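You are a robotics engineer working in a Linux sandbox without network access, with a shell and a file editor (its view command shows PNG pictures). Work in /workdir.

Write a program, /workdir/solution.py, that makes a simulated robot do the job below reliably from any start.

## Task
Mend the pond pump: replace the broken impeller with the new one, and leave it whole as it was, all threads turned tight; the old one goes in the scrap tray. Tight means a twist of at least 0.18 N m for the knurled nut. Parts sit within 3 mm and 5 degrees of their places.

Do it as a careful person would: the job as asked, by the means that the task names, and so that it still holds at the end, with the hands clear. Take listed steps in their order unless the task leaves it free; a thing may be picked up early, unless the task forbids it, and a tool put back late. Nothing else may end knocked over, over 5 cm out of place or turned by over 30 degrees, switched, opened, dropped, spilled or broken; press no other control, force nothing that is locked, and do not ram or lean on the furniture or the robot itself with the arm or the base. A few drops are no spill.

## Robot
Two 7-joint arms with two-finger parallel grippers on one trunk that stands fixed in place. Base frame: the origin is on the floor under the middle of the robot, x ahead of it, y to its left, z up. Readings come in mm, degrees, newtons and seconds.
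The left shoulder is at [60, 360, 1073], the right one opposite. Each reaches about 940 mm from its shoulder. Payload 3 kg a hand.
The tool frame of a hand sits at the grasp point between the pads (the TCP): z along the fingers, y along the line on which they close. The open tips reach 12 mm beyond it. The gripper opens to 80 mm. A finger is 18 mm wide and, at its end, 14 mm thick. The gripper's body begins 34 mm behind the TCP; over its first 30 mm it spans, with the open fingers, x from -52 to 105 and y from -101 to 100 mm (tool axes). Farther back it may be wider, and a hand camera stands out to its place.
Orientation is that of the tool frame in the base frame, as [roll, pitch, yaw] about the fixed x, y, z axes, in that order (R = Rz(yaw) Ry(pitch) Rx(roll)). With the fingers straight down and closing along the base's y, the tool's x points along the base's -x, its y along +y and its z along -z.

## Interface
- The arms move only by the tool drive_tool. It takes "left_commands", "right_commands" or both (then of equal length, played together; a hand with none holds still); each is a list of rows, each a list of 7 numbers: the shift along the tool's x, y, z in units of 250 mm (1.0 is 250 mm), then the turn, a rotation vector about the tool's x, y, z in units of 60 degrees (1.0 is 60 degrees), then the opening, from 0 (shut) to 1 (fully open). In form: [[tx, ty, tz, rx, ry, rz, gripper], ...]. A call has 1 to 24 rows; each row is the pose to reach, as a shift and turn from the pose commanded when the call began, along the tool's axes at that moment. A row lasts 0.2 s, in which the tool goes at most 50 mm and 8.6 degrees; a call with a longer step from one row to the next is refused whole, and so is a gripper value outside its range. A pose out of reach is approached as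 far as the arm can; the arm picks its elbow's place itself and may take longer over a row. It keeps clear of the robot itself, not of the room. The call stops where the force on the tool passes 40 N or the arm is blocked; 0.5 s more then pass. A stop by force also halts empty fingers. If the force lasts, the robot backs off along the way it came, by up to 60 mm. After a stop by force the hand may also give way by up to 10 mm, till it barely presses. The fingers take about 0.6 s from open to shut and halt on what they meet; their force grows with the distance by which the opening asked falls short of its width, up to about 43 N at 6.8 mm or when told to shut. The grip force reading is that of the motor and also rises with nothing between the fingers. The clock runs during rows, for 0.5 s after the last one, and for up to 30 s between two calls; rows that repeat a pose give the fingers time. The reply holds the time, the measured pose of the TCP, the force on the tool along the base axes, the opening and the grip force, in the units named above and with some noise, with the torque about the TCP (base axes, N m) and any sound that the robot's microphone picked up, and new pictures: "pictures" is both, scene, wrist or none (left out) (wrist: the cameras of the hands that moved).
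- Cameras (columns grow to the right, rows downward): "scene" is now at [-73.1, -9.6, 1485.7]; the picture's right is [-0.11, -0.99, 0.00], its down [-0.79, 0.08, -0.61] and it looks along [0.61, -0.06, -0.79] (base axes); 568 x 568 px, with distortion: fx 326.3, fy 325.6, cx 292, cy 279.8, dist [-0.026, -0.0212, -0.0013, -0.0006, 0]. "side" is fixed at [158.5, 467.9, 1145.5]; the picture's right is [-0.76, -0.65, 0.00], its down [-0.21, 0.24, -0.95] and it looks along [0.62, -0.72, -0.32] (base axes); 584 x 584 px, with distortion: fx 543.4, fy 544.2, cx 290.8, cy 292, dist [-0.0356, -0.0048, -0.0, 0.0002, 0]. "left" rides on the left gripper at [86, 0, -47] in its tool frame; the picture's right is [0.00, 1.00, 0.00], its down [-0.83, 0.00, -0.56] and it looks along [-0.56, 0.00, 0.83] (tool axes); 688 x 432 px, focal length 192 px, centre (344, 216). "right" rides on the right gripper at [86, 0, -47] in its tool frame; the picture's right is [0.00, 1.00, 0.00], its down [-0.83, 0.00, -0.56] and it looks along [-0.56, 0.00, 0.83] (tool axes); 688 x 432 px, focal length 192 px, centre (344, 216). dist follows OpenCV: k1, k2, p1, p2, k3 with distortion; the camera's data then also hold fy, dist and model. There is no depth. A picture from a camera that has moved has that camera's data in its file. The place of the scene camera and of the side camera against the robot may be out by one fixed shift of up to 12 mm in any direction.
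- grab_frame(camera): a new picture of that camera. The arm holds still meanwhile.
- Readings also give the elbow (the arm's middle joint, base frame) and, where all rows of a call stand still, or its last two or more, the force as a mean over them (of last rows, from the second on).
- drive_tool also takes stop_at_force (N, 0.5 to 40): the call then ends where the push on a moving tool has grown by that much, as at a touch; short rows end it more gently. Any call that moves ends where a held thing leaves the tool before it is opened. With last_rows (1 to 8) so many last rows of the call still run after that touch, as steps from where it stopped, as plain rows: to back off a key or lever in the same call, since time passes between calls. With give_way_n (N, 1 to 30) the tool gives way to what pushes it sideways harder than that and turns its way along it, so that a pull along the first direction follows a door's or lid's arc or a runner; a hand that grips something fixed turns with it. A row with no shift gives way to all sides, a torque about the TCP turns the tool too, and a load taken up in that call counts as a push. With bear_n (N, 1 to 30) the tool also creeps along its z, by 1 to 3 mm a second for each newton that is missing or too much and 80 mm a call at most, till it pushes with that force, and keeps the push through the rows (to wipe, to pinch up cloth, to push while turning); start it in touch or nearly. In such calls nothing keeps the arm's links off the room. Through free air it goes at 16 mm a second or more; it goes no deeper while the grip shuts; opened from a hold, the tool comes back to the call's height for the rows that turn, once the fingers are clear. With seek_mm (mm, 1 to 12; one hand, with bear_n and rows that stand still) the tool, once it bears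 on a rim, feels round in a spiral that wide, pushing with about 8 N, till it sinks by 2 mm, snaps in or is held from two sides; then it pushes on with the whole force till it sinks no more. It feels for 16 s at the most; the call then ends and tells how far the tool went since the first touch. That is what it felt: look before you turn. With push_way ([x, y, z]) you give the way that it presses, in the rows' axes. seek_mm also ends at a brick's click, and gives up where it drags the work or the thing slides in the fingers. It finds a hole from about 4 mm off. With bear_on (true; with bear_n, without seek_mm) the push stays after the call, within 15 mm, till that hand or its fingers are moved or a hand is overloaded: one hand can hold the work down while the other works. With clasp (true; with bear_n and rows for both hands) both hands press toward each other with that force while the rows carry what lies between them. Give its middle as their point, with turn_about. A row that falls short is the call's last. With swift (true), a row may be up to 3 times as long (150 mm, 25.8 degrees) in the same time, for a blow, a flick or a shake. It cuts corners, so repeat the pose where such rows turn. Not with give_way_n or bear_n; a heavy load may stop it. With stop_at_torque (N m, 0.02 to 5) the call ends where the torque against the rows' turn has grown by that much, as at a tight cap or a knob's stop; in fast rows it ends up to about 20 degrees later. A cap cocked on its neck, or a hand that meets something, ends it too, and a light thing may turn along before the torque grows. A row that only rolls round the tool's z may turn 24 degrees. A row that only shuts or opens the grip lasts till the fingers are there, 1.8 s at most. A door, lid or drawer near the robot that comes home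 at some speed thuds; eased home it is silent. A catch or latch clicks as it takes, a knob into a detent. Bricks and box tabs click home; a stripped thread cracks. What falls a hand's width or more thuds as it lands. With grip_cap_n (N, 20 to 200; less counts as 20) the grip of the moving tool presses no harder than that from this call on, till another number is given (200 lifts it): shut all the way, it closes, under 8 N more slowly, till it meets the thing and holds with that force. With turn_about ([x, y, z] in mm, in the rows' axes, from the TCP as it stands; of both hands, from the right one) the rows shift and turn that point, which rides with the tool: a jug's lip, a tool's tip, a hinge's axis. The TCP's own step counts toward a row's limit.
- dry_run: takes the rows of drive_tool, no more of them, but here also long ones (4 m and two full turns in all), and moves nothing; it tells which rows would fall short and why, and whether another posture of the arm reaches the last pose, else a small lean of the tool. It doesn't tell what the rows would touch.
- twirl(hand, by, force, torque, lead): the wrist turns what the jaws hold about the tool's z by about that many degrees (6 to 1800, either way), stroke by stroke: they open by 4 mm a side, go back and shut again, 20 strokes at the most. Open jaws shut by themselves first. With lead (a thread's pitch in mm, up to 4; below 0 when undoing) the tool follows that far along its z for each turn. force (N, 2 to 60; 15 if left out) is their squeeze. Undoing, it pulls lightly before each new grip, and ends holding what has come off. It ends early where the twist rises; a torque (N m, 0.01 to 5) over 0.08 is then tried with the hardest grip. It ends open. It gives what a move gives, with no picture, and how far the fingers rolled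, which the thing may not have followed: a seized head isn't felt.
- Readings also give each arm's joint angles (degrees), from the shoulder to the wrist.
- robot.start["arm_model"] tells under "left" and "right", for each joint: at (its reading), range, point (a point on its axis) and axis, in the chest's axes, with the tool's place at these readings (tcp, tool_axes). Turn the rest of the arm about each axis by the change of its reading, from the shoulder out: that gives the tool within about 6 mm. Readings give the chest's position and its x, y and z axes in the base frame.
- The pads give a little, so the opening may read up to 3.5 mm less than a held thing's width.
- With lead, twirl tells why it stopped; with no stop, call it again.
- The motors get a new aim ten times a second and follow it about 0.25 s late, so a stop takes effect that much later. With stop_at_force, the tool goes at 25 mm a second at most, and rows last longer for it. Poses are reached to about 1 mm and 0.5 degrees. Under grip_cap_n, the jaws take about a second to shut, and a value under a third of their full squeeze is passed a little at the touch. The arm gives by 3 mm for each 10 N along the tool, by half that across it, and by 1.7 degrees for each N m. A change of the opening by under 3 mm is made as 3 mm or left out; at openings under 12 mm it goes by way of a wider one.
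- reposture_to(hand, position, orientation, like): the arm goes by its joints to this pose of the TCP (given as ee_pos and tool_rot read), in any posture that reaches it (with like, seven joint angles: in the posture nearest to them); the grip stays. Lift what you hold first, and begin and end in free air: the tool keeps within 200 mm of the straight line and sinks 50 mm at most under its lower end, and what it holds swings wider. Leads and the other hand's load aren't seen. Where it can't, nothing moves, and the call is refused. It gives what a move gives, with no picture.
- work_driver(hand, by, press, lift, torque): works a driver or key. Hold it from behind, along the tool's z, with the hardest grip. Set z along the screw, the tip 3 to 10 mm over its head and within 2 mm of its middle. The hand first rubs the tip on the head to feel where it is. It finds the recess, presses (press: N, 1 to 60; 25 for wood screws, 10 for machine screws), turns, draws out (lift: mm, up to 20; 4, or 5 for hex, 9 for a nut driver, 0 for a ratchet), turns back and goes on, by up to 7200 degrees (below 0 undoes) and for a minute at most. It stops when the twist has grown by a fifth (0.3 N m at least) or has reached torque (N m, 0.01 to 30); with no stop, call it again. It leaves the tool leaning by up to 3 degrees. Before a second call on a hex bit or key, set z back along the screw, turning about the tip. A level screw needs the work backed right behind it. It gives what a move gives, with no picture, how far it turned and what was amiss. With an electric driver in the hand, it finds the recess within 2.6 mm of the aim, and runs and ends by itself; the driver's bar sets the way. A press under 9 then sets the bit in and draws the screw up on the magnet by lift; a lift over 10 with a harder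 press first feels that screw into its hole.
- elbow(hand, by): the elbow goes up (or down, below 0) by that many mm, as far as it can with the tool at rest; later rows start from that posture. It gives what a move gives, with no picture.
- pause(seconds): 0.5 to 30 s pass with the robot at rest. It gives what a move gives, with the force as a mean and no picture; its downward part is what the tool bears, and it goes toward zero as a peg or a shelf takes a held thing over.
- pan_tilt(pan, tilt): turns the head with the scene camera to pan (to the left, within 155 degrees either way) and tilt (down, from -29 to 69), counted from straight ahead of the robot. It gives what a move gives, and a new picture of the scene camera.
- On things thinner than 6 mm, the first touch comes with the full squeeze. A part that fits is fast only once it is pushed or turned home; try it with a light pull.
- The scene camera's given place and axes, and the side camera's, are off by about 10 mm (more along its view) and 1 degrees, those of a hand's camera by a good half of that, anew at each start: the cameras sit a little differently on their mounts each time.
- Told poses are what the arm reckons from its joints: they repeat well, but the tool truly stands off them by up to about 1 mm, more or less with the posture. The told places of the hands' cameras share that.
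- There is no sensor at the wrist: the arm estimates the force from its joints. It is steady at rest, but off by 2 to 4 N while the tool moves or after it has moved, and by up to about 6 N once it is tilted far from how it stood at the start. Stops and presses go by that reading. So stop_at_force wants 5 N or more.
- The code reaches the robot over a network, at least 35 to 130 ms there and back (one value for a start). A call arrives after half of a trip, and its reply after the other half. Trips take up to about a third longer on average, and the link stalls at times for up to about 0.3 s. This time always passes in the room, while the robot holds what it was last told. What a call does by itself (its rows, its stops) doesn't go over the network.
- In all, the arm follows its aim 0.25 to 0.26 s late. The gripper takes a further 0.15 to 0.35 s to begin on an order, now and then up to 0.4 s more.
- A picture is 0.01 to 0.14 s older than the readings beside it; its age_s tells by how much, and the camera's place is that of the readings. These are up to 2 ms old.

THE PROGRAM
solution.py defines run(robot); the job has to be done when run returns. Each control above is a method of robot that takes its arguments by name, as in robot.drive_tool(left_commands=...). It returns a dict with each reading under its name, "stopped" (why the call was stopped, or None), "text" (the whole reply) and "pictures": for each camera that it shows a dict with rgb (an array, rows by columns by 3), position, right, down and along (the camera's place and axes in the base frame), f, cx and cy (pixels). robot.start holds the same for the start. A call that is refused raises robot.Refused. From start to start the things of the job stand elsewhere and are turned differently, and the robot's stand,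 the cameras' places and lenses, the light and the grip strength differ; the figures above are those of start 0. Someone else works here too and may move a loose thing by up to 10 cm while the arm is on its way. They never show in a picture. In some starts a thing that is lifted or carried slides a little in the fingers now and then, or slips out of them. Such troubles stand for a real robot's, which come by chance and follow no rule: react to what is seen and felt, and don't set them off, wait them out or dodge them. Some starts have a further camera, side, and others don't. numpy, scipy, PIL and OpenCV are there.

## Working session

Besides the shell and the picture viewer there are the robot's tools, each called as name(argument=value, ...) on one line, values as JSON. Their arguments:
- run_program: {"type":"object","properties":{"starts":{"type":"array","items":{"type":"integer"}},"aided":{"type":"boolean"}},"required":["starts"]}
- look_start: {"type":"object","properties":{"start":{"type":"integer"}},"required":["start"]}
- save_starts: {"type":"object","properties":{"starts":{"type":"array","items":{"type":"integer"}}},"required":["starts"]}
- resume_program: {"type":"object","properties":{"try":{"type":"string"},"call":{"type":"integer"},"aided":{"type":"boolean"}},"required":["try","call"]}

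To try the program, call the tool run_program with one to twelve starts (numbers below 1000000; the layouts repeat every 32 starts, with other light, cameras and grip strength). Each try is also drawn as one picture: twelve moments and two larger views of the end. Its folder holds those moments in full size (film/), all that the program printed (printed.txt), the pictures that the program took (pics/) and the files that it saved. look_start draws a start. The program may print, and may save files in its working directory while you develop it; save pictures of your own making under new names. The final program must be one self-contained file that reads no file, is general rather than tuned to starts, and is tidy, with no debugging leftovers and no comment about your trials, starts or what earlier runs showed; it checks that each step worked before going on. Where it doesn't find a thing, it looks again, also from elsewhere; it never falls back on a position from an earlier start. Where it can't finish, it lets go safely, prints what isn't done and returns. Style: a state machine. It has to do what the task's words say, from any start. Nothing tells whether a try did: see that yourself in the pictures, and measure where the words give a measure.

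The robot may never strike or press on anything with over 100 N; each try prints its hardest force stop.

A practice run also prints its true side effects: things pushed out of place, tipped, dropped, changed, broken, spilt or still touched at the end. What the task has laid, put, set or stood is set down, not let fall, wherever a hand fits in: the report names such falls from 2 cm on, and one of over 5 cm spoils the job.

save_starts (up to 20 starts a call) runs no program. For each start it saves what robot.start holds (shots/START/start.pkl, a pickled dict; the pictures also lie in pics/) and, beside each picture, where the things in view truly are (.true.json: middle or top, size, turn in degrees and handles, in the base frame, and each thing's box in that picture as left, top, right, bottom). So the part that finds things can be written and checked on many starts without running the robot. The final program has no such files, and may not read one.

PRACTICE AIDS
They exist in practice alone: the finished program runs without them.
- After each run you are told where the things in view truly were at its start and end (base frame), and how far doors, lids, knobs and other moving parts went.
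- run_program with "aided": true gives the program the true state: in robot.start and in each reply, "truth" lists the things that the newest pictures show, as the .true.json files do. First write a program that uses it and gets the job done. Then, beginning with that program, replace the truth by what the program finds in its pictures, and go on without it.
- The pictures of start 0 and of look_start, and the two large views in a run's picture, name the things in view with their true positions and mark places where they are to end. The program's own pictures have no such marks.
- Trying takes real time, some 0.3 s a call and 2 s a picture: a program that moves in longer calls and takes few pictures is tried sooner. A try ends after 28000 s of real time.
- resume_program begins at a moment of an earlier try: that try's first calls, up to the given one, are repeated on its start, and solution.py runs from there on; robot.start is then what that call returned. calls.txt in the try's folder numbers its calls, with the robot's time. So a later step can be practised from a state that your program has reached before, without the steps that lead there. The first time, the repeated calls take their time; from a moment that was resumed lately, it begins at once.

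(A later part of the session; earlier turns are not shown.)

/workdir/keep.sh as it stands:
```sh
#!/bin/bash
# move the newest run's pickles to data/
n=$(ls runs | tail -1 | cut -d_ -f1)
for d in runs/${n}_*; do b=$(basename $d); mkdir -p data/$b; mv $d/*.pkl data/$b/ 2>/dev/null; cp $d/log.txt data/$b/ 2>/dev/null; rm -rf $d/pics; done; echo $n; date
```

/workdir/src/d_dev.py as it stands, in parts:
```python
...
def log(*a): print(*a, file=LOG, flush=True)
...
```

run_program(starts=[0,1,2,3,4,5,7,9,13,22,24,26], aided=true)

```text
start 0: the program ran to its end; ended at 382 s after 220 calls; force stops 0; side effects: none; picture: runs/014_start0/film.png
truly, at the start (base frame, mm): pump housing middle [685.0, -97.0, 783.0], turned -123.0 degrees; new impeller middle [670.0, 197.0, 774.0], turned -33.0 degrees; pump cover middle [676.0, -84.0, 826.0], turned -123.0 degrees; knurled nut middle [648.0, -126.0, 824.0], turned -123.0 degrees; knurled nut middle [653.0, -38.0, 824.0], turned -123.0 degrees; strainer cage middle [676.0, -83.0, 840.0], turned -123.0 degrees; scrap tray top [746.0, -339.0, 744.0], turned -97.0 degrees; parts board middle [810.0, 187.0, 753.0], turned -97.0 degrees
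truly, at the end (base frame, mm): pump housing middle [683.0, -97.0, 783.0], turned -123.0 degrees; new impeller middle [670.0, 197.0, 774.0], turned -33.0 degrees; pump cover middle [576.0, -283.0, 756.0], turned -3.0 degrees; knurled nut middle [696.0, -243.0, 748.0], turned -92.0 degrees; knurled nut middle [584.0, 53.0, 748.0], turned 116.0 degrees; knurled nut middle [600.0, 141.0, 748.0], turned 117.0 degrees; strainer cage middle [599.0, -459.0, 777.0], turned -157.0 degrees; broken impeller middle [746.0, -339.0, 778.0], turned -145.0 degrees; scrap tray top [746.0, -339.0, 744.0], turned -97.0 degrees
Trying to seat the new impeller: the left hand fell short.
Trying to seat the new impeller: the left hand fell short.
Trying to seat the new impeller: the left hand fell short.
Trying to seat the new impeller: the left hand fell short.
Trying to seat the new impeller: the left hand fell short.
Trying to seat the new impeller: the left hand fell short.
Not done: seat the new impeller; seat the cover; turn the nuts tight; slide the pump back to its place; press the cage on

start 1: the program ran to its end; ended at 1456 s after 533 calls; force stops 0; side effects: none; picture: runs/014_start1/film.png
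truly, at the start (base frame, mm): pump housing middle [662.0, 134.0, 783.0], turned -85.0 degrees; new impeller middle [717.0, 352.0, 774.0], turned -152.0 degrees; pump cover middle [647.0, 140.0, 826.0], turned -85.0 degrees; knurled nut middle [651.0, 89.0, 824.0], turned -85.0 degrees; knurled nut middle [601.0, 162.0, 824.0], turned -85.0 degrees; strainer cage middle [647.0, 140.0, 840.0], turned -85.0 degrees; scrap tray top [798.0, -65.0, 744.0], turned -87.0 degrees; scrap tray middle [798.0, -65.0, 755.0], turned -87.0 degrees; parts board middle [767.0, 464.0, 753.0], turned -87.0 degrees
truly, at the end (base frame, mm): pump housing middle [661.0, 133.0, 783.0], turned -89.0 degrees; new impeller middle [646.0, 140.0, 796.0], turned -175.0 degrees; pump cover middle [646.0, 139.0, 826.0], turned -88.0 degrees; knurled nut middle [647.0, 89.0, 824.0], turned -56.0 degrees; knurled nut middle [601.0, 165.0, 824.0], turned -66.0 degrees; strainer cage middle [646.0, 140.0, 840.0], turned -85.0 degrees; broken impeller middle [797.0, -66.0, 778.0], turned -129.0 degrees; scrap tray top [798.0, -65.0, 744.0], turned -87.0 degrees
Trying to turn the nuts tight: a nut is not tight yet.
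Trying to turn the nuts tight: a nut is not tight yet.
Trying to turn the nuts tight: a nut is not tight yet.
Trying to turn the nuts tight: a nut is not tight yet.
Trying to turn the nuts tight: a nut is not tight yet.
Trying to turn the nuts tight: a nut is not tight yet.
Trying to turn the nuts tight: a nut is not tight yet.
The pump is mended.

start 2: the program ran to its end; ended at 391 s after 216 calls; force stops 0; side effects: none; picture: runs/014_start2/film.png
truly, at the start (base frame, mm): pump housing middle [818.0, 125.0, 783.0], turned -138.0 degrees; new impeller middle [657.0, 280.0, 774.0], turned -136.0 degrees; pump cover middle [814.0, 141.0, 826.0], turned -138.0 degrees; knurled nut middle [776.0, 107.0, 824.0], turned -138.0 degrees; knurled nut middle [803.0, 191.0, 824.0], turned -138.0 degrees; strainer cage middle [814.0, 141.0, 840.0], turned -138.0 degrees; scrap tray top [822.0, -138.0, 744.0], turned -86.0 degrees; parts board middle [713.0, 302.0, 753.0], turned -95.0 degrees; scrap tray middle [822.0, -138.0, 755.0], turned -86.0 degrees
truly, at the end (base frame, mm): pump housing middle [754.0, 141.0, 783.0], turned -138.0 degrees; new impeller middle [657.0, 280.0, 774.0], turned -137.0 degrees; pump cover middle [688.0, 24.0, 756.0], turned -148.0 degrees; knurled nut middle [678.0, -246.0, 753.0], turned -68.0 degrees; knurled nut middle [592.0, 235.0, 748.0], turned -120.0 degrees; knurled nut middle [586.0, 307.0, 748.0], turned -25.0 degrees; strainer cage middle [784.0, 427.0, 777.0], turned -117.0 degrees; broken impeller middle [749.0, 157.0, 796.0], turned -138.0 degrees; scrap tray top [822.0, -138.0, 744.0], turned -86.0 degrees
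Trying to undo the nuts: the knurled nut slipped out of the fingers.
Trying to take the cover off: the pump cover slipped out of the fingers.
Trying to take the cover off: the fingers landed on something beside the pump cover.
Trying to take the cover off: the fingers landed on something beside the pump cover.
Trying to take the cover off: the fingers landed on something beside the pump cover.
Trying to take the cover off: the fingers landed on something beside the pump cover.
Trying to take the cover off: the fingers landed on something beside the pump cover.
Not done: take the cover off; put the broken impeller in the tray; seat the new impeller; seat the cover; turn the nuts tight; slide the pump back to its place; press the cage on

start 3: the program ran to its end; ended at 440 s after 244 calls; force stops 0; side effects: none; picture: runs/014_start3/film.png
truly, at the start (base frame, mm): pump housing middle [772.0, -50.0, 783.0], turned -60.0 degrees; new impeller middle [845.0, 108.0, 774.0], turned -157.0 degrees; pump cover middle [756.0, -52.0, 826.0], turned -60.0 degrees; knurled nut middle [781.0, -8.0, 824.0], turned -60.0 degrees; knurled nut middle [705.0, -52.0, 824.0], turned -60.0 degrees; strainer cage middle [756.0, -52.0, 840.0], turned -60.0 degrees; scrap tray top [807.0, -290.0, 744.0], turned -100.0 degrees; scrap tray middle [807.0, -290.0, 755.0], turned -100.0 degrees
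truly, at the end (base frame, mm): pump housing middle [729.0, -70.0, 783.0], turned -59.0 degrees; new impeller middle [794.0, 29.0, 761.0], turned 173.0 degrees; pump cover middle [633.0, -278.0, 756.0], turned -179.0 degrees; knurled nut middle [559.0, -485.0, 748.0], turned -110.0 degrees; knurled nut middle [591.0, -542.0, 748.0], turned -102.0 degrees; knurled nut middle [759.0, -565.0, 748.0], turned 1.0 degrees; strainer cage middle [687.0, -445.0, 777.0], turned -86.0 degrees; broken impeller middle [807.0, -291.0, 778.0], turned -78.0 degrees; scrap tray top [807.0, -290.0, 744.0], turned -100.0 degrees; parts board middle [900.0, 232.0, 753.0], turned -100.0 degrees; leaflet middle [1076.0, -70.0, 873.0], turned -94.0 degrees; scrap tray middle [807.0, -290.0, 755.0], turned -100.0 degrees
Trying to take the cage off: the strainer cage slipped out of the fingers.
Traceback (most recent call last):
  File "solution.py", line 899, in run
    try: D.job.run()
         ~~~~~~~~~^^
  File "solution.py", line 314, in run
    state, setbacks = getattr(self, state.name.lower())(), 0
                      ~~~~~~~~~~~~~~~~~~~~~~~~~~~~~~~~~^^
  File "solution.py", line 781, in new_in
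    self.pick(new)
    ~~~~~~~~~^^^^^
  File "solution.py", line 538, in pick
    self.hover(part, lean)
    ~~~~~~~~~~^^^^^^^^^^^^
  File "solution.py", line 894, in wrapper
    out = f(s, *a, **k); log('     =', name, getattr(a[0], 'name', '') if a else '', out if not isinstance(out, float) else round(out, 2)); return out
  File "solution.py", line 515, in hover
    self.search(part)
    ~~~~~~~~~~~^^^^^^
  File "solution.py", line 491, in search
    if self.sight(part, self.look_over(xy, TABLE + height), 300):
       ~~~~~~~~~~^^^^^^^^^^^^^^^^^^^^^^^^^^^^^^^^^^^^^^^^^^^^^^^
  File "solution.py", line 924, in sight
    raise Abort(str(t))
<run_path>.Abort: {'name': 'new impeller', 'centre': [794.0, 29.0, 761.0], 'size': [46.0, 46.0, 68.0], 'yaw': 173.0, 'tilt': 70, 'foot_top_z': [720.0, 803.0]}

start 4: the program ran to its end; ended at 999 s after 465 calls; force stops 0; side effects: none; picture: runs/014_start4/film.png
truly, at the start (base frame, mm): pump housing middle [777.0, 194.0, 783.0], turned -104.0 degrees; new impeller middle [658.0, 482.0, 774.0], turned 48.0 degrees; pump cover middle [764.0, 204.0, 826.0], turned -104.0 degrees; knurled nut middle [728.0, 240.0, 824.0], turned -104.0 degrees; strainer cage middle [764.0, 204.0, 840.0], turned -104.0 degrees; scrap tray top [852.0, -64.0, 744.0], turned -83.0 degrees; parts board middle [783.0, 461.0, 753.0], turned -83.0 degrees
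truly, at the end (base frame, mm): pump housing middle [776.0, 195.0, 783.0], turned -105.0 degrees; new impeller middle [764.0, 205.0, 796.0], turned -7.0 degrees; pump cover middle [765.0, 205.0, 826.0], turned -105.0 degrees; knurled nut middle [751.0, 156.0, 824.0], turned -129.0 degrees; knurled nut middle [728.0, 241.0, 824.0], turned -73.0 degrees; strainer cage middle [764.0, 205.0, 840.0], turned -104.0 degrees; broken impeller middle [853.0, -63.0, 778.0], turned -104.0 degrees; scrap tray top [852.0, -64.0, 744.0], turned -83.0 degrees
Trying to turn the nuts tight: a nut is not tight yet.
Trying to turn the nuts tight: a nut is not tight yet.
The pump is mended.

start 5: the program ran to its end; ended at 382 s after 209 calls; force stops 0; side effects: none; picture: runs/014_start5/film.png
truly, at the start (base frame, mm): pump housing middle [709.0, 351.0, 783.0], turned -139.0 degrees; new impeller middle [709.0, 635.0, 774.0], turned 97.0 degrees; pump cover middle [704.0, 366.0, 826.0], turned -139.0 degrees; knurled nut middle [666.0, 333.0, 824.0], turned -139.0 degrees; knurled nut middle [695.0, 417.0, 824.0], turned -139.0 degrees; strainer cage middle [704.0, 366.0, 840.0], turned -139.0 degrees; scrap tray top [804.0, 73.0, 744.0], turned -76.0 degrees
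truly, at the end (base frame, mm): pump housing middle [709.0, 351.0, 783.0], turned -139.0 degrees; new impeller middle [709.0, 635.0, 774.0], turned 97.0 degrees; pump cover middle [544.0, 492.0, 756.0], turned -139.0 degrees; knurled nut middle [632.0, 564.0, 748.0], turned -129.0 degrees; knurled nut middle [544.0, 324.0, 748.0], turned -72.0 degrees; knurled nut middle [511.0, 380.0, 748.0], turned -128.0 degrees; strainer cage middle [624.0, 172.0, 777.0], turned -158.0 degrees; broken impeller middle [792.0, 67.0, 765.0], turned -178.0 degrees; scrap tray top [804.0, 73.0, 744.0], turned -76.0 degrees; scrap tray middle [804.0, 73.0, 755.0], turned -76.0 degrees; leaflet middle [1014.0, 433.0, 873.0], turned -75.0 degrees
Trying to put the broken impeller in the tray: the broken impeller slipped out of the fingers.
Traceback (most recent call last):
  File "solution.py", line 899, in run
    try: D.job.run()
         ~~~~~~~~~^^
  File "solution.py", line 314, in run
    state, setbacks = getattr(self, state.name.lower())(), 0
                      ~~~~~~~~~~~~~~~~~~~~~~~~~~~~~~~~~^^
  File "solution.py", line 770, in old_out
    self.pick(old, lean)
    ~~~~~~~~~^^^^^^^^^^^
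  File "solution.py", line 538, in pick
    self.hover(part, lean)
    ~~~~~~~~~~^^^^^^^^^^^^
  File "solution.py", line 894, in wrapper
    out = f(s, *a, **k); log('     =', name, getattr(a[0], 'name', '') if a else '', out if not isinstance(out, float) else round(out, 2)); return out
  File "solution.py", line 514, in hover
    if not self.sight(part, self.travel(part.xy, z + 45, *attitude, look=True), 25):
           ~~~~~~~~~~^^^^^^^^^^^^^^^^^^^^^^^^^^^^^^^^^^^^^^^^^^^^^^^^^^^^^^^^^^^^^^
  File "solution.py", line 924, in sight
    raise Abort(str(t))
<run_path>.Abort: {'name': 'broken impeller', 'centre': [792.0, 67.0, 765.0], 'size': [46.0, 46.0, 68.0], 'yaw': -178.0, 'tilt': 70, 'foot_top_z': [725.0, 806.0]}

start 7: the program ran to its end; ended at 1501 s after 636 calls; force stops 4, the hardest at 52 N; side effects: none; picture: runs/014_start7/film.png
truly, at the start (base frame, mm): pump housing middle [774.0, -35.0, 783.0], turned -65.0 degrees; new impeller middle [759.0, 314.0, 774.0], turned 90.0 degrees; pump cover middle [757.0, -34.0, 826.0], turned -65.0 degrees; knurled nut middle [787.0, 7.0, 824.0], turned -65.0 degrees; knurled nut middle [707.0, -30.0, 824.0], turned -65.0 degrees; strainer cage middle [757.0, -34.0, 840.0], turned -65.0 degrees; scrap tray top [798.0, -246.0, 744.0], turned -94.0 degrees; scrap tray middle [798.0, -246.0, 755.0], turned -94.0 degrees; parts board middle [832.0, 283.0, 753.0], turned -94.0 degrees
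truly, at the end (base frame, mm): pump housing middle [771.0, -36.0, 783.0], turned -68.0 degrees; new impeller middle [754.0, -36.0, 796.0], turned 56.0 degrees; pump cover middle [755.0, -35.0, 826.0], turned -68.0 degrees; knurled nut middle [786.0, 5.0, 824.0], turned -166.0 degrees; knurled nut middle [704.0, -29.0, 824.0], turned -125.0 degrees; strainer cage middle [754.0, -35.0, 840.0], turned -65.0 degrees; broken impeller middle [799.0, -246.0, 778.0], turned -81.0 degrees; scrap tray top [798.0, -246.0, 744.0], turned -94.0 degrees
Trying to take the cage off: the strainer cage slipped out of the fingers.
Trying to take the cage off: the right hand met something.
Trying to take the cage off: the right hand met something.
Trying to take the cage off: the right hand met something.
Trying to take the cage off: the right hand met something.
Trying to undo the nuts: the knurled nut slipped out of the fingers.
Trying to turn the nuts tight: a nut is not tight yet.
Trying to turn the nuts tight: a nut is not tight yet.
Trying to turn the nuts tight: a nut is not tight yet.
Trying to turn the nuts tight: a nut is not tight yet.
Trying to turn the nuts tight: a nut is not tight yet.
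Trying to turn the nuts tight: a nut is not tight yet.
The pump is mended.

start 9: the program ran to its end; ended at 1051 s after 499 calls; force stops 0; side effects: none; picture: runs/014_start9/film.png
truly, at the start (base frame, mm): pump housing middle [782.0, 120.0, 783.0], turned -98.0 degrees; new impeller middle [882.0, 368.0, 774.0], turned -44.0 degrees; pump cover middle [768.0, 129.0, 826.0], turned -98.0 degrees; knurled nut middle [761.0, 79.0, 824.0], turned -98.0 degrees; knurled nut middle [728.0, 160.0, 824.0], turned -98.0 degrees; strainer cage middle [768.0, 129.0, 840.0], turned -98.0 degrees; scrap tray top [818.0, -118.0, 744.0], turned -89.0 degrees; scrap tray middle [818.0, -118.0, 755.0], turned -89.0 degrees
truly, at the end (base frame, mm): pump housing middle [781.0, 121.0, 783.0], turned -97.0 degrees; new impeller middle [767.0, 129.0, 796.0], turned -62.0 degrees; pump cover middle [768.0, 129.0, 826.0], turned -97.0 degrees; knurled nut middle [761.0, 79.0, 824.0], turned -64.0 degrees; knurled nut middle [814.0, 149.0, 824.0], turned -73.0 degrees; knurled nut middle [727.0, 160.0, 824.0], turned -70.0 degrees; strainer cage middle [648.0, -116.0, 777.0], turned -119.0 degrees; broken impeller middle [817.0, -117.0, 778.0], turned -179.0 degrees; scrap tray top [818.0, -118.0, 744.0], turned -89.0 degrees
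Trying to turn the nuts tight: the nut is not between the fingers.
Trying to turn the nuts tight: a nut is not tight yet.
Trying to press the cage on: the left hand fell short.
Trying to press the cage on: the left hand fell short.
Trying to press the cage on: the left hand fell short.
Trying to press the cage on: the left hand fell short.
Trying to press the cage on: the left hand fell short.
Trying to press the cage on: the left hand fell short.
Not done: press the cage on

start 13: the program ran to its end; ended at 1158 s after 493 calls; force stops 0; side effects: none; picture: runs/014_start13/film.png
truly, at the start (base frame, mm): pump housing middle [726.0, 91.0, 783.0], turned -80.0 degrees; new impeller middle [707.0, 270.0, 774.0], turned -64.0 degrees; pump cover middle [710.0, 95.0, 826.0], turned -80.0 degrees; knurled nut middle [719.0, 45.0, 824.0], turned -80.0 degrees; knurled nut middle [749.0, 128.0, 824.0], turned -80.0 degrees; knurled nut middle [662.0, 112.0, 824.0], turned -80.0 degrees; strainer cage middle [710.0, 95.0, 840.0], turned -80.0 degrees; scrap tray top [849.0, -148.0, 744.0], turned -93.0 degrees; scrap tray middle [849.0, -148.0, 755.0], turned -93.0 degrees; parts board middle [873.0, 381.0, 753.0], turned -93.0 degrees
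truly, at the end (base frame, mm): pump housing middle [722.0, 91.0, 783.0], turned -80.0 degrees; new impeller middle [706.0, 96.0, 796.0], turned -79.0 degrees; pump cover middle [707.0, 96.0, 826.0], turned -80.0 degrees; knurled nut middle [746.0, 128.0, 824.0], turned -26.0 degrees; knurled nut middle [658.0, 114.0, 824.0], turned -62.0 degrees; strainer cage middle [706.0, 96.0, 840.0], turned -80.0 degrees; broken impeller middle [848.0, -147.0, 778.0], turned -130.0 degrees; scrap tray top [849.0, -148.0, 744.0], turned -93.0 degrees
Trying to turn the nuts tight: a nut is not tight yet.
Trying to turn the nuts tight: a nut is not tight yet.
Trying to turn the nuts tight: a nut is not tight yet.
Trying to turn the nuts tight: a nut is not tight yet.
The pump is mended.

start 22: the program ran to its end; ended at 506 s after 294 calls; force stops 0; side effects: pond nut on the floor; picture: runs/014_start22/film.png
truly, at the start (base frame, mm): pump housing middle [809.0, -64.0, 783.0], turned -124.0 degrees; new impeller middle [902.0, 203.0, 786.0], turned 58.0 degrees; pump cover middle [800.0, -50.0, 826.0], turned -124.0 degrees; knurled nut middle [772.0, -92.0, 824.0], turned -124.0 degrees; knurled nut middle [851.0, -54.0, 824.0], turned -124.0 degrees; knurled nut middle [778.0, -4.0, 824.0], turned -124.0 degrees; strainer cage middle [800.0, -50.0, 840.0], turned -124.0 degrees; scrap tray top [814.0, -280.0, 744.0], turned -94.0 degrees; scrap tray middle [814.0, -280.0, 755.0], turned -94.0 degrees
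truly, at the end (base frame, mm): pump housing middle [728.0, -97.0, 783.0], turned -121.0 degrees; new impeller middle [719.0, -84.0, 796.0], turned 33.0 degrees; pump cover middle [720.0, -83.0, 826.0], turned -121.0 degrees; knurled nut middle [592.0, -475.0, 748.0], turned -169.0 degrees; knurled nut middle [422.0, -6.0, 13.0], turned 161.0 degrees; knurled nut middle [632.0, 124.0, 748.0], turned -122.0 degrees; strainer cage middle [720.0, -443.0, 777.0], turned -154.0 degrees; broken impeller middle [814.0, -280.0, 778.0], turned -139.0 degrees; scrap tray top [814.0, -280.0, 744.0], turned -94.0 degrees; parts board middle [883.0, 241.0, 753.0], turned -109.0 degrees; scrap tray middle [814.0, -280.0, 755.0], turned -94.0 degrees
Trying to turn the nuts tight: the knurled nut slipped out of the fingers.
solution.py:138: RuntimeWarning: invalid value encountered in sqrt
  return np.sqrt(length ** 2 - wrist_rise ** 2) + 207 * sin + 88 * cos
Traceback (most recent call last):
  File "solution.py", line 899, in run
    try: D.job.run()
         ~~~~~~~~~^^
  File "solution.py", line 314, in run
    state, setbacks = getattr(self, state.name.lower())(), 0
                      ~~~~~~~~~~~~~~~~~~~~~~~~~~~~~~~~~^^
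  File "solution.py", line 812, in nuts_on
    self.pick(nut)
    ~~~~~~~~~^^^^^
  File "solution.py", line 538, in pick
    self.hover(part, lean)
    ~~~~~~~~~~^^^^^^^^^^^^
  File "solution.py", line 894, in wrapper
    out = f(s, *a, **k); log('     =', name, getattr(a[0], 'name', '') if a else '', out if not isinstance(out, float) else round(out, 2)); return out
  File "solution.py", line 515, in hover
    self.search(part)
    ~~~~~~~~~~~^^^^^^
  File "solution.py", line 491, in search
    if self.sight(part, self.look_over(xy, TABLE + height), 300):
       ~~~~~~~~~~^^^^^^^^^^^^^^^^^^^^^^^^^^^^^^^^^^^^^^^^^^^^^^^
  File "solution.py", line 923, in sight
    for y in (lo + 24, lo + 144, hi - 24): s.look_over(xy, z, y)
                                           ~~~~~~~~~~~^^^^^^^^^^
  File "solution.py", line 465, in look_over
    return self.travel(xy, z, arm.outward(xy) if yaw is None else yaw, look=True)
           ~~~~~~~~~~~^^^^^^^^^^^^^^^^^^^^^^^^^^^^^^^^^^^^^^^^^^^^^^^^^^^^^^^^^^^
  File "solution.py", line 383, in travel
    stopped = arm.go(**leg)
  File "solution.py", line 198, in go
    rows = int(np.ceil(rows - 1e-6))
ValueError: cannot convert float NaN to integer

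start 24: the program ran to its end; ended at 445 s after 250 calls; force stops 0; side effects: none; picture: runs/014_start24/film.png
truly, at the start (base frame, mm): pump housing middle [673.0, -83.0, 783.0], turned -63.0 degrees; new impeller middle [905.0, 136.0, 774.0], turned -86.0 degrees; pump cover middle [657.0, -83.0, 826.0], turned -63.0 degrees; knurled nut middle [685.0, -41.0, 824.0], turned -63.0 degrees; knurled nut middle [606.0, -80.0, 824.0], turned -63.0 degrees; strainer cage middle [657.0, -83.0, 840.0], turned -63.0 degrees; scrap tray top [716.0, -386.0, 744.0], turned -102.0 degrees
truly, at the end (base frame, mm): pump housing middle [673.0, -83.0, 783.0], turned -64.0 degrees; new impeller middle [615.0, -215.0, 761.0], turned -110.0 degrees; pump cover middle [648.0, 132.0, 756.0], turned -63.0 degrees; knurled nut middle [600.0, -452.0, 748.0], turned -17.0 degrees; knurled nut middle [753.0, -221.0, 748.0], turned -2.0 degrees; knurled nut middle [744.0, -276.0, 748.0], turned -35.0 degrees; strainer cage middle [560.0, -324.0, 777.0], turned -85.0 degrees; broken impeller middle [716.0, -387.0, 778.0], turned -90.0 degrees; scrap tray top [716.0, -386.0, 744.0], turned -102.0 degrees; scrap tray middle [716.0, -386.0, 755.0], turned -102.0 degrees; leaflet middle [961.0, -267.0, 873.0], turned -90.0 degrees; parts board middle [825.0, 133.0, 753.0], turned -102.0 degrees
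Trying to seat the new impeller: the left hand fell short.
Trying to seat the new impeller: the left hand fell short.
Trying to seat the new impeller: the left hand fell short.
Trying to seat the new impeller: the left hand fell short.
Traceback (most recent call last):
  File "solution.py", line 899, in run
    try: D.job.run()
         ~~~~~~~~~^^
  File "solution.py", line 314, in run
    state, setbacks = getattr(self, state.name.lower())(), 0
                      ~~~~~~~~~~~~~~~~~~~~~~~~~~~~~~~~~^^
  File "solution.py", line 785, in new_in
    self.pick(new)
    ~~~~~~~~~^^^^^
  File "solution.py", line 538, in pick
    self.hover(part, lean)
    ~~~~~~~~~~^^^^^^^^^^^^
  File "solution.py", line 894, in wrapper
    out = f(s, *a, **k); log('     =', name, getattr(a[0], 'name', '') if a else '', out if not isinstance(out, float) else round(out, 2)); return out
  File "solution.py", line 515, in hover
    self.search(part)
    ~~~~~~~~~~~^^^^^^
  File "solution.py", line 491, in search
    if self.sight(part, self.look_over(xy, TABLE + height), 300):
       ~~~~~~~~~~^^^^^^^^^^^^^^^^^^^^^^^^^^^^^^^^^^^^^^^^^^^^^^^
  File "solution.py", line 924, in sight
    raise Abort(str(t))
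<run_path>.Abort: {'name': 'new impeller', 'centre': [615.0, -215.0, 761.0], 'size': [46.0, 46.0, 68.0], 'yaw': -110.0, 'tilt': 70, 'foot_top_z': [724.0, 799.0]}

start 26: the program ran to its end; ended at 1191 s after 451 calls; force stops 0; side effects: none; picture: runs/014_start26/film.png
truly, at the start (base frame, mm): pump housing middle [746.0, 216.0, 783.0], turned -82.0 degrees; new impeller middle [579.0, 265.0, 774.0], turned 30.0 degrees; pump cover middle [730.0, 221.0, 826.0], turned -82.0 degrees; knurled nut middle [770.0, 252.0, 824.0], turned -82.0 degrees; knurled nut middle [683.0, 240.0, 824.0], turned -82.0 degrees; strainer cage middle [730.0, 221.0, 840.0], turned -82.0 degrees; scrap tray top [855.0, -45.0, 744.0], turned -78.0 degrees; parts board middle [741.0, 473.0, 753.0], turned -78.0 degrees
truly, at the end (base frame, mm): pump housing middle [745.0, 218.0, 783.0], turned -82.0 degrees; new impeller middle [730.0, 223.0, 796.0], turned 29.0 degrees; pump cover middle [730.0, 223.0, 826.0], turned -82.0 degrees; knurled nut middle [681.0, 557.0, 748.0], turned -3.0 degrees; knurled nut middle [769.0, 254.0, 824.0], turned -90.0 degrees; knurled nut middle [682.0, 241.0, 824.0], turned -65.0 degrees; strainer cage middle [689.0, -52.0, 777.0], turned -104.0 degrees; broken impeller middle [856.0, -45.0, 778.0], turned -110.0 degrees; scrap tray top [855.0, -45.0, 744.0], turned -78.0 degrees
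Trying to turn the nuts tight: the fingers missed the knurled nut.
Trying to turn the nuts tight: a nut is not tight yet.
Trying to turn the nuts tight: a nut is not tight yet.
Trying to turn the nuts tight: a nut is not tight yet.
Trying to turn the nuts tight: a nut is not tight yet.
Trying to turn the nuts tight: a nut is not tight yet.
Trying to turn the nuts tight: a nut is not tight yet.
Not done: turn the nuts tight; slide the pump back to its place; press the cage on
```

```bash
cd /workdir && ./keep.sh; du -sh data; df -h . | tail -1; for s in 2 3 5 7 22; do echo "=== $s"; grep -n -B5 -A5 'slipped out' data/014_start$s/log.txt | sed 's/  */ /g; s/ e \[[^]]*\]//; s/ T [-0-9.]*//' | cut -c1-250; done
```

```text
014
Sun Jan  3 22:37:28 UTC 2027
377M	data
/dev/vda        252G  2.1G   80G   3% /
=== 2
201-164 310s l nuts_off.unscrew.stroke [711. 123. 840.4 79. 0. ] F [ 1.1 -0.3 -0.2] g 24.6
202-165 312s l nuts_off.unscrew [711. 123. 843.9 79. 0. ] F [ 0.3 0.9 -2. ] g 24.6
203-166 313s l nuts_off.unscrew [711. 123. 854. 79. 0.] F [-0.3 -0.5 -2.5] g 24.6
204- = free_spot knurled nut [640. 380.]
205-167 314s l nuts_off.put.travel [711. 123. 870. 79. 0.] F [0.2 0.7 0.8] g 17.1
206:!! Trying to undo the nuts: the knurled nut slipped out of the fingers.
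207-168 315s l free_hand.jaws [711. 123. 870. 79. 0.] F [1. 0.1 0.8] g 24.9
208-169 316s l free_hand [711. 123. 900. 79. 0.] F [-0.7 0.8 0.1] g 24.9
209-170 317s l cover_off.look_at_pump.look_over.travel [711. 123. 900. -16.4 0. ] F [ 1.5 -0.1 -0.8] g 79.5
210-171 319s l cover_off.look_at_pump.look_over.travel.look [749. 156.9 885. -16.4 0. ] F [-1.9 -1.8 1.5] g 79.5
211- pic 19 pump housing [753, 141, 783] y-138 t0; pump cover [749, 156, 826] y-138 t0; knurled nut [711, 123, 830] y3 t0
--
218-175 325s l cover_off.pick.close_on.jaws [749. 156. 834. -18. 0.] F [-0.5 2.4 1.5] g 29.7
219-176 327s l cover_off.pick [749. 156. 860. -18. 0.] F [-1.3 -0.3 -1.9] g 29.7
220- = free_spot pump cover [648. -36.]
221-177 328s l cover_off.put.travel [749. 156. 864. -18. 0.] F [-0.3 -1.5 -2.6] g 29.7
222-178 329s l cover_off.put.travel [648. -36. 864. -18. 0.] F [-0.5 0.8 0.9] g 0.0 stopped in row 6 (left hand): the held thing left the tool; the commanded pose is now the measured one
223:!! Trying to take the cover off: the pump cover slipped out of the fingers.
224-179 332s l free_hand.jaws [658.4 -15.5 864.9 -18.1 0.2] F [-0.8 -0.3 -1. ] g 8.1
225-180 333s l free_hand [658.4 -15.5 900. -18.1 0.2] F [-0.7 0.6 -1.4] g 8.1
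226-181 334s l cover_off.pick.hover.travel.look [658.4 -15.5 809. -18. 0. ] F [-1.4 -0.3 -0.1] g 59.7
227- pic 21 pump cover [688, 24, 756] y-148 t0; knurled nut [678, -246, 753] y-68 t90
228-182 336s l cover_off.pick.hover.search.look_over.travel [658.3 -15.6 810. -18. 0. ] F [-0.4 0.1 -0.3] g 79.8
=== 3
34-18 31s r cage_off.close_on.jaws [756. -52. 871. 23.9 0. ] F [-2.2 1.8 0.2] g 31.0
35-19 32s r cage_off [756. -52. 891. 23.9 0. ] F [-1. 0. -2.1] g 31.0 heard: pop
36- = free_spot strainer cage [ 688. -444.]
37-20 33s r cage_off.put.travel [756. -52. 921. 23.9 0. ] F [-1.2 -0.1 -1.5] g 31.0
38-21 35s r cage_off.put.travel [ 688.3 -444. 921. -7.6 0. ] F [-1.2 0.4 -0.9] g 0.0 stopped in row 10 (right hand): the held thing left the tool; the commanded pose is now the measured one
39:!! Trying to take the cage off: the strainer cage slipped out of the fingers.
40-22 37s r free_hand.jaws [ 689.4 -438.6 921.4 -6.9 0.1] F [-0.7 0.7 -1.4] g 7.9
41-23 38s r free_hand [ 689.4 -438.6 921.4 -6.9 0.1] F [-0.7 0.6 -1.4] g 7.9
42-24 40s r cage_off.pick.hover.travel.look [ 689.4 -438.6 854. -7.1 0. ] F [-0.3 1.1 -0.1] g 60.0
43- pic 10 pump housing [772, -51, 783] y-60 t0; pump cover [755, -52, 826] y-60 t0; knurled nut [704, -52, 824] y-60 t0; strainer cage [658, -408, 777] y-84 t0
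44-25 41s r cage_off.pick.hover.search.look_over.travel.look [ 689.4 -438.6 920. -7.1 0. ] F [-1.9 -0.2 -1.5] g 80.0
=== 5
237-191 355s l old_out.pick.close_on [ 760. 211. 804. -191.9 -6. ] F [ 0.1 -0.2 0.8] g 44.1
238-192 357s l old_out.pick.close_on.jaws [ 760. 211. 804. -191.9 -6. ] F [ 0.1 -0.4 0.9] g 13.0
239-193 358s l old_out.pick [ 760. 211. 819. -191.9 -6. ] F [ 0.6 0.1 -0.2] g 13.0
240-194 359s l old_out.put.travel [ 760. 211. 844. -191.9 -6. ] F [-0.3 -1.6 -0.3] g 13.0
241-195 361s l old_out.put.travel [ 803.9 73.1 844. -201.1 -6. ] F [ 0.6 -0.6 1.2] g 0.0 stopped in row 4 (left hand): the held thing left the tool; the commanded pose is now the measured one
242:!! Trying to put the broken impeller in the tray: the broken impeller slipped out of the fingers.
243-196 362s l free_hand.jaws [ 804.4 73. 843.8 -201.2 -6.2] F [ 0.9 -0.4 1.3] g 7.9
244-197 364s l free_hand [ 804.4 73. 900. -201.2 -6.2] F [ 0.2 -1.7 -0.2] g 7.9
245-198 365s l old_out.pick.hover.travel.look [ 804.4 73. 849. -201.1 -6. ] F [ 0.4 -0.8 1.2] g 59.8
246- pic 22 broken impeller [792, 67, 765] y-178 t70
247-199 366s l old_out.pick.hover.sight.look_over.travel.look [ 786.4 69.2 936. -186.8 0. ] F [ 0.7 -0.9 0.1] g 80.0
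=== 7
31- = hover strainer cage None
32-16 28s r cage_off.close_on [757. -34. 895. 25.1 0. ] F [0.6 0.1 0.1] g 60.1
33-17 30s r cage_off.close_on [757. -34. 871. 25.1 0. ] F [-0.2 1.1 1.4] g 60.1
34-18 31s r cage_off.close_on.jaws [757. -34. 871. 25.1 0. ] F [-0.4 1.1 1.1] g 31.4
35-19 33s r cage_off [757. -34. 891. 25.1 0. ] F [0.1 1.3 0.7] g 13.6 heard: pop stopped in row 4 (right hand): the held thing left the tool; the commanded pose is now the measured one
36:!! Trying to take the cage off: the strainer cage slipped out of the fingers.
37-20 34s r free_hand.jaws [757. -33.7 891.1 25.1 0.1] F [0.3 1.1 0.4] g 21.4
38-21 35s r free_hand [757. -33.7 900. 25.1 0.1] F [-0.5 1. -0.9] g 21.4
39-22 36s r cage_off.pick.hover.travel.look [757. -33.7 854. 25.1 0. ] F [-0.4 1.1 0.1] g 48.3 heard: snap stops so far: 1, the hardest at 46 N stopped in row 3 (right hand): the force on the tool passed its limit at 46 N (the readings are from after
40- pic 10 pump housing [773, -35, 783] y-65 t0; knurled nut [706, -30, 824] y-65 t0
41-!! Trying to take the cage off: the right hand met something.
--
132-94 160s r nuts_off.unscrew [737. -17. 854.3 215.9 0. ] F [-0.3 1.6 -1. ] g 24.6 stops so far: 4, the hardest at 52 N
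133- = free_spot knurled nut [616. 156.]
134-95 160s r nuts_off.put.travel [737. -17. 870. 215.9 0. ] F [ 0.7 1.6 -1.4] g 24.6 stops so far: 4, the hardest at 52 N
135-96 163s r nuts_off.put.travel [737. -17. 870. 42.9 0. ] F [-0.8 -0.6 -0.8] g 24.6 stops so far: 4, the hardest at 52 N
136-97 164s r nuts_off.put.travel [615.9 155.9 870. 42.9 0. ] F [ 0.9 -1. -0.6] g 0.0 heard: thud stops so far: 4, the hardest at 52 N stopped in row 6 (right hand): the held thing left the tool; the commanded pose is now the measured one
137:!! Trying to undo the nuts: the knurled nut slipped out of the fingers.
138-98 166s r free_hand.jaws [616.5 155.1 869.6 42.8 0.1] F [0.4 0.5 1.1] g 8.0 stops so far: 4, the hardest at 52 N
139-99 167s r free_hand [616.5 155.1 900. 42.8 0.1] F [ 0.1 0.1 -1.2] g 8.0 stops so far: 4, the hardest at 52 N
140-100 169s r nuts_off.look_at_pump.look_over.travel.look [707.9 -58.2 885. 25. 0. ] F [ 0.2 -0.4 0.1] g 79.9 stops so far: 4, the hardest at 52 N
141- pic 20 pump housing [724, -58, 783] y-65 t0; knurled nut [729, -104, 824] y-65 t0; knurled nut [640, 120, 748] y-92 t0
142- pump [707.7 -58. 708. -58. 708. -58. 708. -58. 708. -58. ]
=== 22
353-278 484s r nuts_on.pick.close_on [632. 60. 775. -53.7 0. ] F [-0.3 0.1 -0.8] g 43.0
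354-279 486s r nuts_on.pick.close_on [632. 60. 758. -53.7 0. ] F [ 0.3 -1.1 -0.9] g 43.0
355-280 488s r nuts_on.pick.close_on.jaws [632. 60. 758. -53.7 0. ] F [ 0.1 -1.1 -1. ] g 25.0
356-281 488s r nuts_on.pick [632. 60. 773. -53.7 0. ] F [ 1.3 -0.1 -2.3] g 25.0
357-282 490s r nuts_on.show_to_pump.travel [632. 60. 870. -53.7 0. ] F [-1.1 0.6 -1. ] g 0.0 heard: thud stopped in row 3 (right hand): the held thing left the tool; the commanded pose is now the measured one
358:!! Trying to turn the nuts tight: the knurled nut slipped out of the fingers.
359-283 491s r free_hand.jaws [631.7 59. 869.6 -53.4 -0.1] F [-1.1 0.6 -1. ] g 7.9 heard: thud, thud
360-284 492s r free_hand [631.7 59. 900. -53.4 -0.1] F [-0.5 0.8 -1.3] g 7.9
361-285 493s r nuts_on.look_at_pump.look_over.travel [631.7 59. 900. -53.4 0. ] F [-0.6 0.3 -1.6] g 79.9
362-286 495s r nuts_on.look_at_pump.look_over.travel [631.7 59. 900. 22.8 0. ] F [-0.1 0.1 -1.2] g 79.9
363-287 497s r nuts_on.look_at_pump.look_over.travel.look [719.4 -83.5 885. 22.8 0. ] F [ 1. 0.2 -1.2] g 79.9
```

```bash
cd /workdir && cat > lg.sh <<'E'
#!/bin/bash
# lg.sh dir pattern before after max
grep -m${5:-1} -B${3:-5} -A${4:-2} -- "$2" data/$1/log.txt | sed 's/  */ /g; s/stops so far: [0-9]*, the hardest at [0-9]* N//; s/ in row [0-9]* ([a-z]* hand)//; s/: the force on the tool changed.*/ touch/; s/\[ /[/g; s/ \]/]/g; s/\. / /g' | cut -c1-${W:-230}
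E
chmod +x lg.sh; for s in 1 4 7 9 13 26; do echo "== $s: $(grep '= top_of' data/014_start$s/log.txt | awk '{printf "%s:%s ",$4,$5}')"; grep 'fingers rolled' data/014_start$s/log.txt | sed 's/.*fingers rolled//' | cut -c1-70 | tr '\n' '|'; echo; done; ./lg.sh 014_start0 'fell short' 4 0; ./lg.sh 014_start9 'fell short' 4 0;  ./lg.sh 014_start24 'fell short' 4 0 3
```

```text
== 1: impeller:0.1 cover:0.2 nut:0.0 nut:0.1 nut:0.3 nut:0.2 nut:0.2 nut:0.2 nut:0.2 nut:0.2 nut:0.2 nut:0.1 cage:0.3 
: 720.0 strokes: 8|: 343.0 strokes: 5 stopped: the twist at the wrist rose to the torque |: 642.0 strokes: 9|: 701.0 strokes: 7|: 520.0 strokes: 7|: 522.0 strokes: 8|: 11.0 strokes: 2 stopped: the twist at the wrist rose to the torque a|: 720.0 strokes: 8|: 451.0 strokes: 6|: 365.0 strokes: 5 stopped: the twist at the wrist rose to the torque |
== 4: impeller:-0.1 cover:0.0 nut:-0.1 nut:-0.1 nut:0.0 nut:0.0 nut:-0.1 cage:0.3 
: 345.0 strokes: 9|: 720.0 strokes: 7|: 2.0 strokes: 2 stopped: the twist at the wrist rose to the torque as|: 109.0 strokes: 3 stopped: the twist at the wrist rose to the torque |: 169.0 strokes: 5 stopped: the twist at the wrist rose to the torque |
== 7: impeller:0.5 cover:0.6 nut:0.8 nut:0.6 nut:0.3 nut:0.5 nut:0.6 nut:0.5 nut:0.7 nut:0.5 nut:0.6 cage:0.9 
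: 720.0 strokes: 5|: 452.0 strokes: 8 stopped: the twist at the wrist rose to the torque |: 358.0 strokes: 7 stopped: the twist at the wrist rose to the torque |: 622.0 strokes: 9|: 671.0 strokes: 8|: 547.0 strokes: 7|: 720.0 strokes: 5|: 720.0 strokes: 7|: 234.0 strokes: 4 stopped: the twist at the wrist rose to the torque |
== 9: impeller:0.4 cover:0.3 nut:0.4 nut:0.1 nut:0.3 nut:0.3 
: 296.0 strokes: 4 stopped: the twist at the wrist rose to the torque |: 720.0 strokes: 8|: 345.0 strokes: 4 stopped: the twist at the wrist rose to the torque |: 213.0 strokes: 5 stopped: the twist at the wrist rose to the torque |
== 13: impeller:0.5 cover:0.4 nut:0.5 nut:0.5 nut:0.3 nut:0.2 nut:0.6 nut:0.5 nut:0.2 cage:0.9 
: 110.0 strokes: 3 stopped: the twist at the wrist rose to the torque |: 461.0 strokes: 8|: 479.0 strokes: 8|: 720.0 strokes: 7|: 61.0 strokes: 4 stopped: the twist at the wrist rose to the torque a|: 720.0 strokes: 10|: 2.0 strokes: 2 stopped: the twist at the wrist rose to the torque as|
== 26: impeller:0.3 cover:0.3 nut:0.3 nut:0.4 nut:0.3 nut:0.3 nut:0.5 nut:0.4 nut:0.5 
: 168.0 strokes: 6 stopped: the twist at the wrist rose to the torque |: 669.0 strokes: 9|: 720.0 strokes: 5|: 720.0 strokes: 6|: 416.0 strokes: 3 stopped: the grip shut on nothing|: 699.0 strokes: 9|: 629.0 strokes: 10|
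197 356s l new_in.calibrate.look_over.travel [350.1 290 1049.9 0 0.] e [-0.5 0.2 0.2 0 -0.2 -0.2] F [-0.7 0.4 -1.3] T -0.11 g 79.9
198 357s l new_in.calibrate.look_over.travel [350.1 290 1049.9 -56.6 0.] e [-0.2 0.2 -0.1 -0.3 -0.1 0.2] F [0.5 0.9 -0.8] T 0.08 g 79.9
199 361s l new_in.calibrate.look_over.travel.look [490.3 -293 940 -56.6 0.] e [-24.6 100 17.1 0.2 -0.3 0.2] F [0.5 0.1 0.5] T -0.06 g 79.9 left hand out of reach, approached as far as the arm can: row 14 (row 14: the arm would mee
 pic 22 
!! Trying to seat the new impeller: the left hand fell short.
 pump [767.2 129.7 767 129 768 129 767 129 768 129.]
474 1021s l cage_on.pick.hover.travel [648.3 -116.5 864 -39 0.] e [67.6 137.4 11.8 12 0.1 -0.1] F [0.2 -1 0.] T 0.13 g 59.8 left hand out of reach, approached as far as the arm can: row 4 (row 4: joint 1 at its end (1 is at the sh
475 1022s l cage_on.pick.hover.travel.look [648.3 -116.5 854 -39 0.] e [66.5 137.2 11.4 12 0.1 -0.1] F [1.1 -0.1 -1.2] T 0.03 g 59.8
 pic 57 
!! Trying to press the cage on: the left hand fell short.
194 354s l new_in.calibrate.look_over.travel [350.1 289.9 1050.1 0 0.] e [-0.2 0.6 -0.1 -0.1 0.1 -0.2] F [0.6 1.5 -0.1] T 0.0 g 80.0
195 355s l new_in.calibrate.look_over.travel [350.1 289.9 1050.1 -53.8 0.] e [-0.2 0.1 -0.1 -0.4 -0.2 -0.4] F [0.3 1.2 -0.1] T -0.04 g 80.0
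196 359s l new_in.calibrate.look_over.travel.look [521.7 -271.3 940 -53.8 0.] e [-20.1 66 11.7 -0.1 -0.1 -0.2] F [-1.7 0.4 -0.4] T -0.03 g 80.0 left hand out of reach, approached as far as the arm can: row 14 (row 14: the arm woul
 pic 22 
!! Trying to seat the new impeller: the left hand fell short.
197 360s l free_hand.jaws [501.6 -205.3 951.7 -53.9 -0.1] e [0.1 0.3 -0.5 0 0.1 -0.1] F [-0.9 1.6 -0.9] T -0.02 g 80.0
198 361s l free_hand [501.6 -205.3 951.7 -53.9 -0.1] e [0.1 0.5 -0.5 0 0 -0.1] F [-0.9 1.6 -0.9] T -0.02 g 80.0
199 363s l new_in.calibrate.look_over.travel.look [521.7 -271.3 940 -53.8 0.] e [-2.2 10.3 1 0 -0.2 -0.2] F [2 1.1 -1.5] T -0.04 g 80.0 left hand out of reach, approached as far as the arm can: row 2 (row 2: the arm would meet the
 pic 23 
!! Trying to seat the new impeller: the left hand fell short.
200 364s l free_hand.jaws [519.5 -261 941 -53.8 -0.2] e [-0.8 -0.6 0.1 0 0.2 -0.1] F [0 -0.5 -2.6] T 0.03 g 80.0
201 364s l free_hand [519.5 -261 941 -53.8 -0.2] e [-0.9 -0.7 0.1 -0.1 0.2 -0.1] F [0 -0.4 -2.6] T 0.03 g 80.0
202 365s l new_in.calibrate.look_over.travel.look [521.7 -271.3 940 -53.8 0.] e [-3.1 9.6 1.1 -0.1 0 -0.3] F [0 -0.5 -2.6] T 0.03 g 80.0 left hand out of reach, approached as far as the arm can: row 1 (row 1: the arm would meet th
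 pic 24 
!! Trying to seat the new impeller: the left hand fell short.
```

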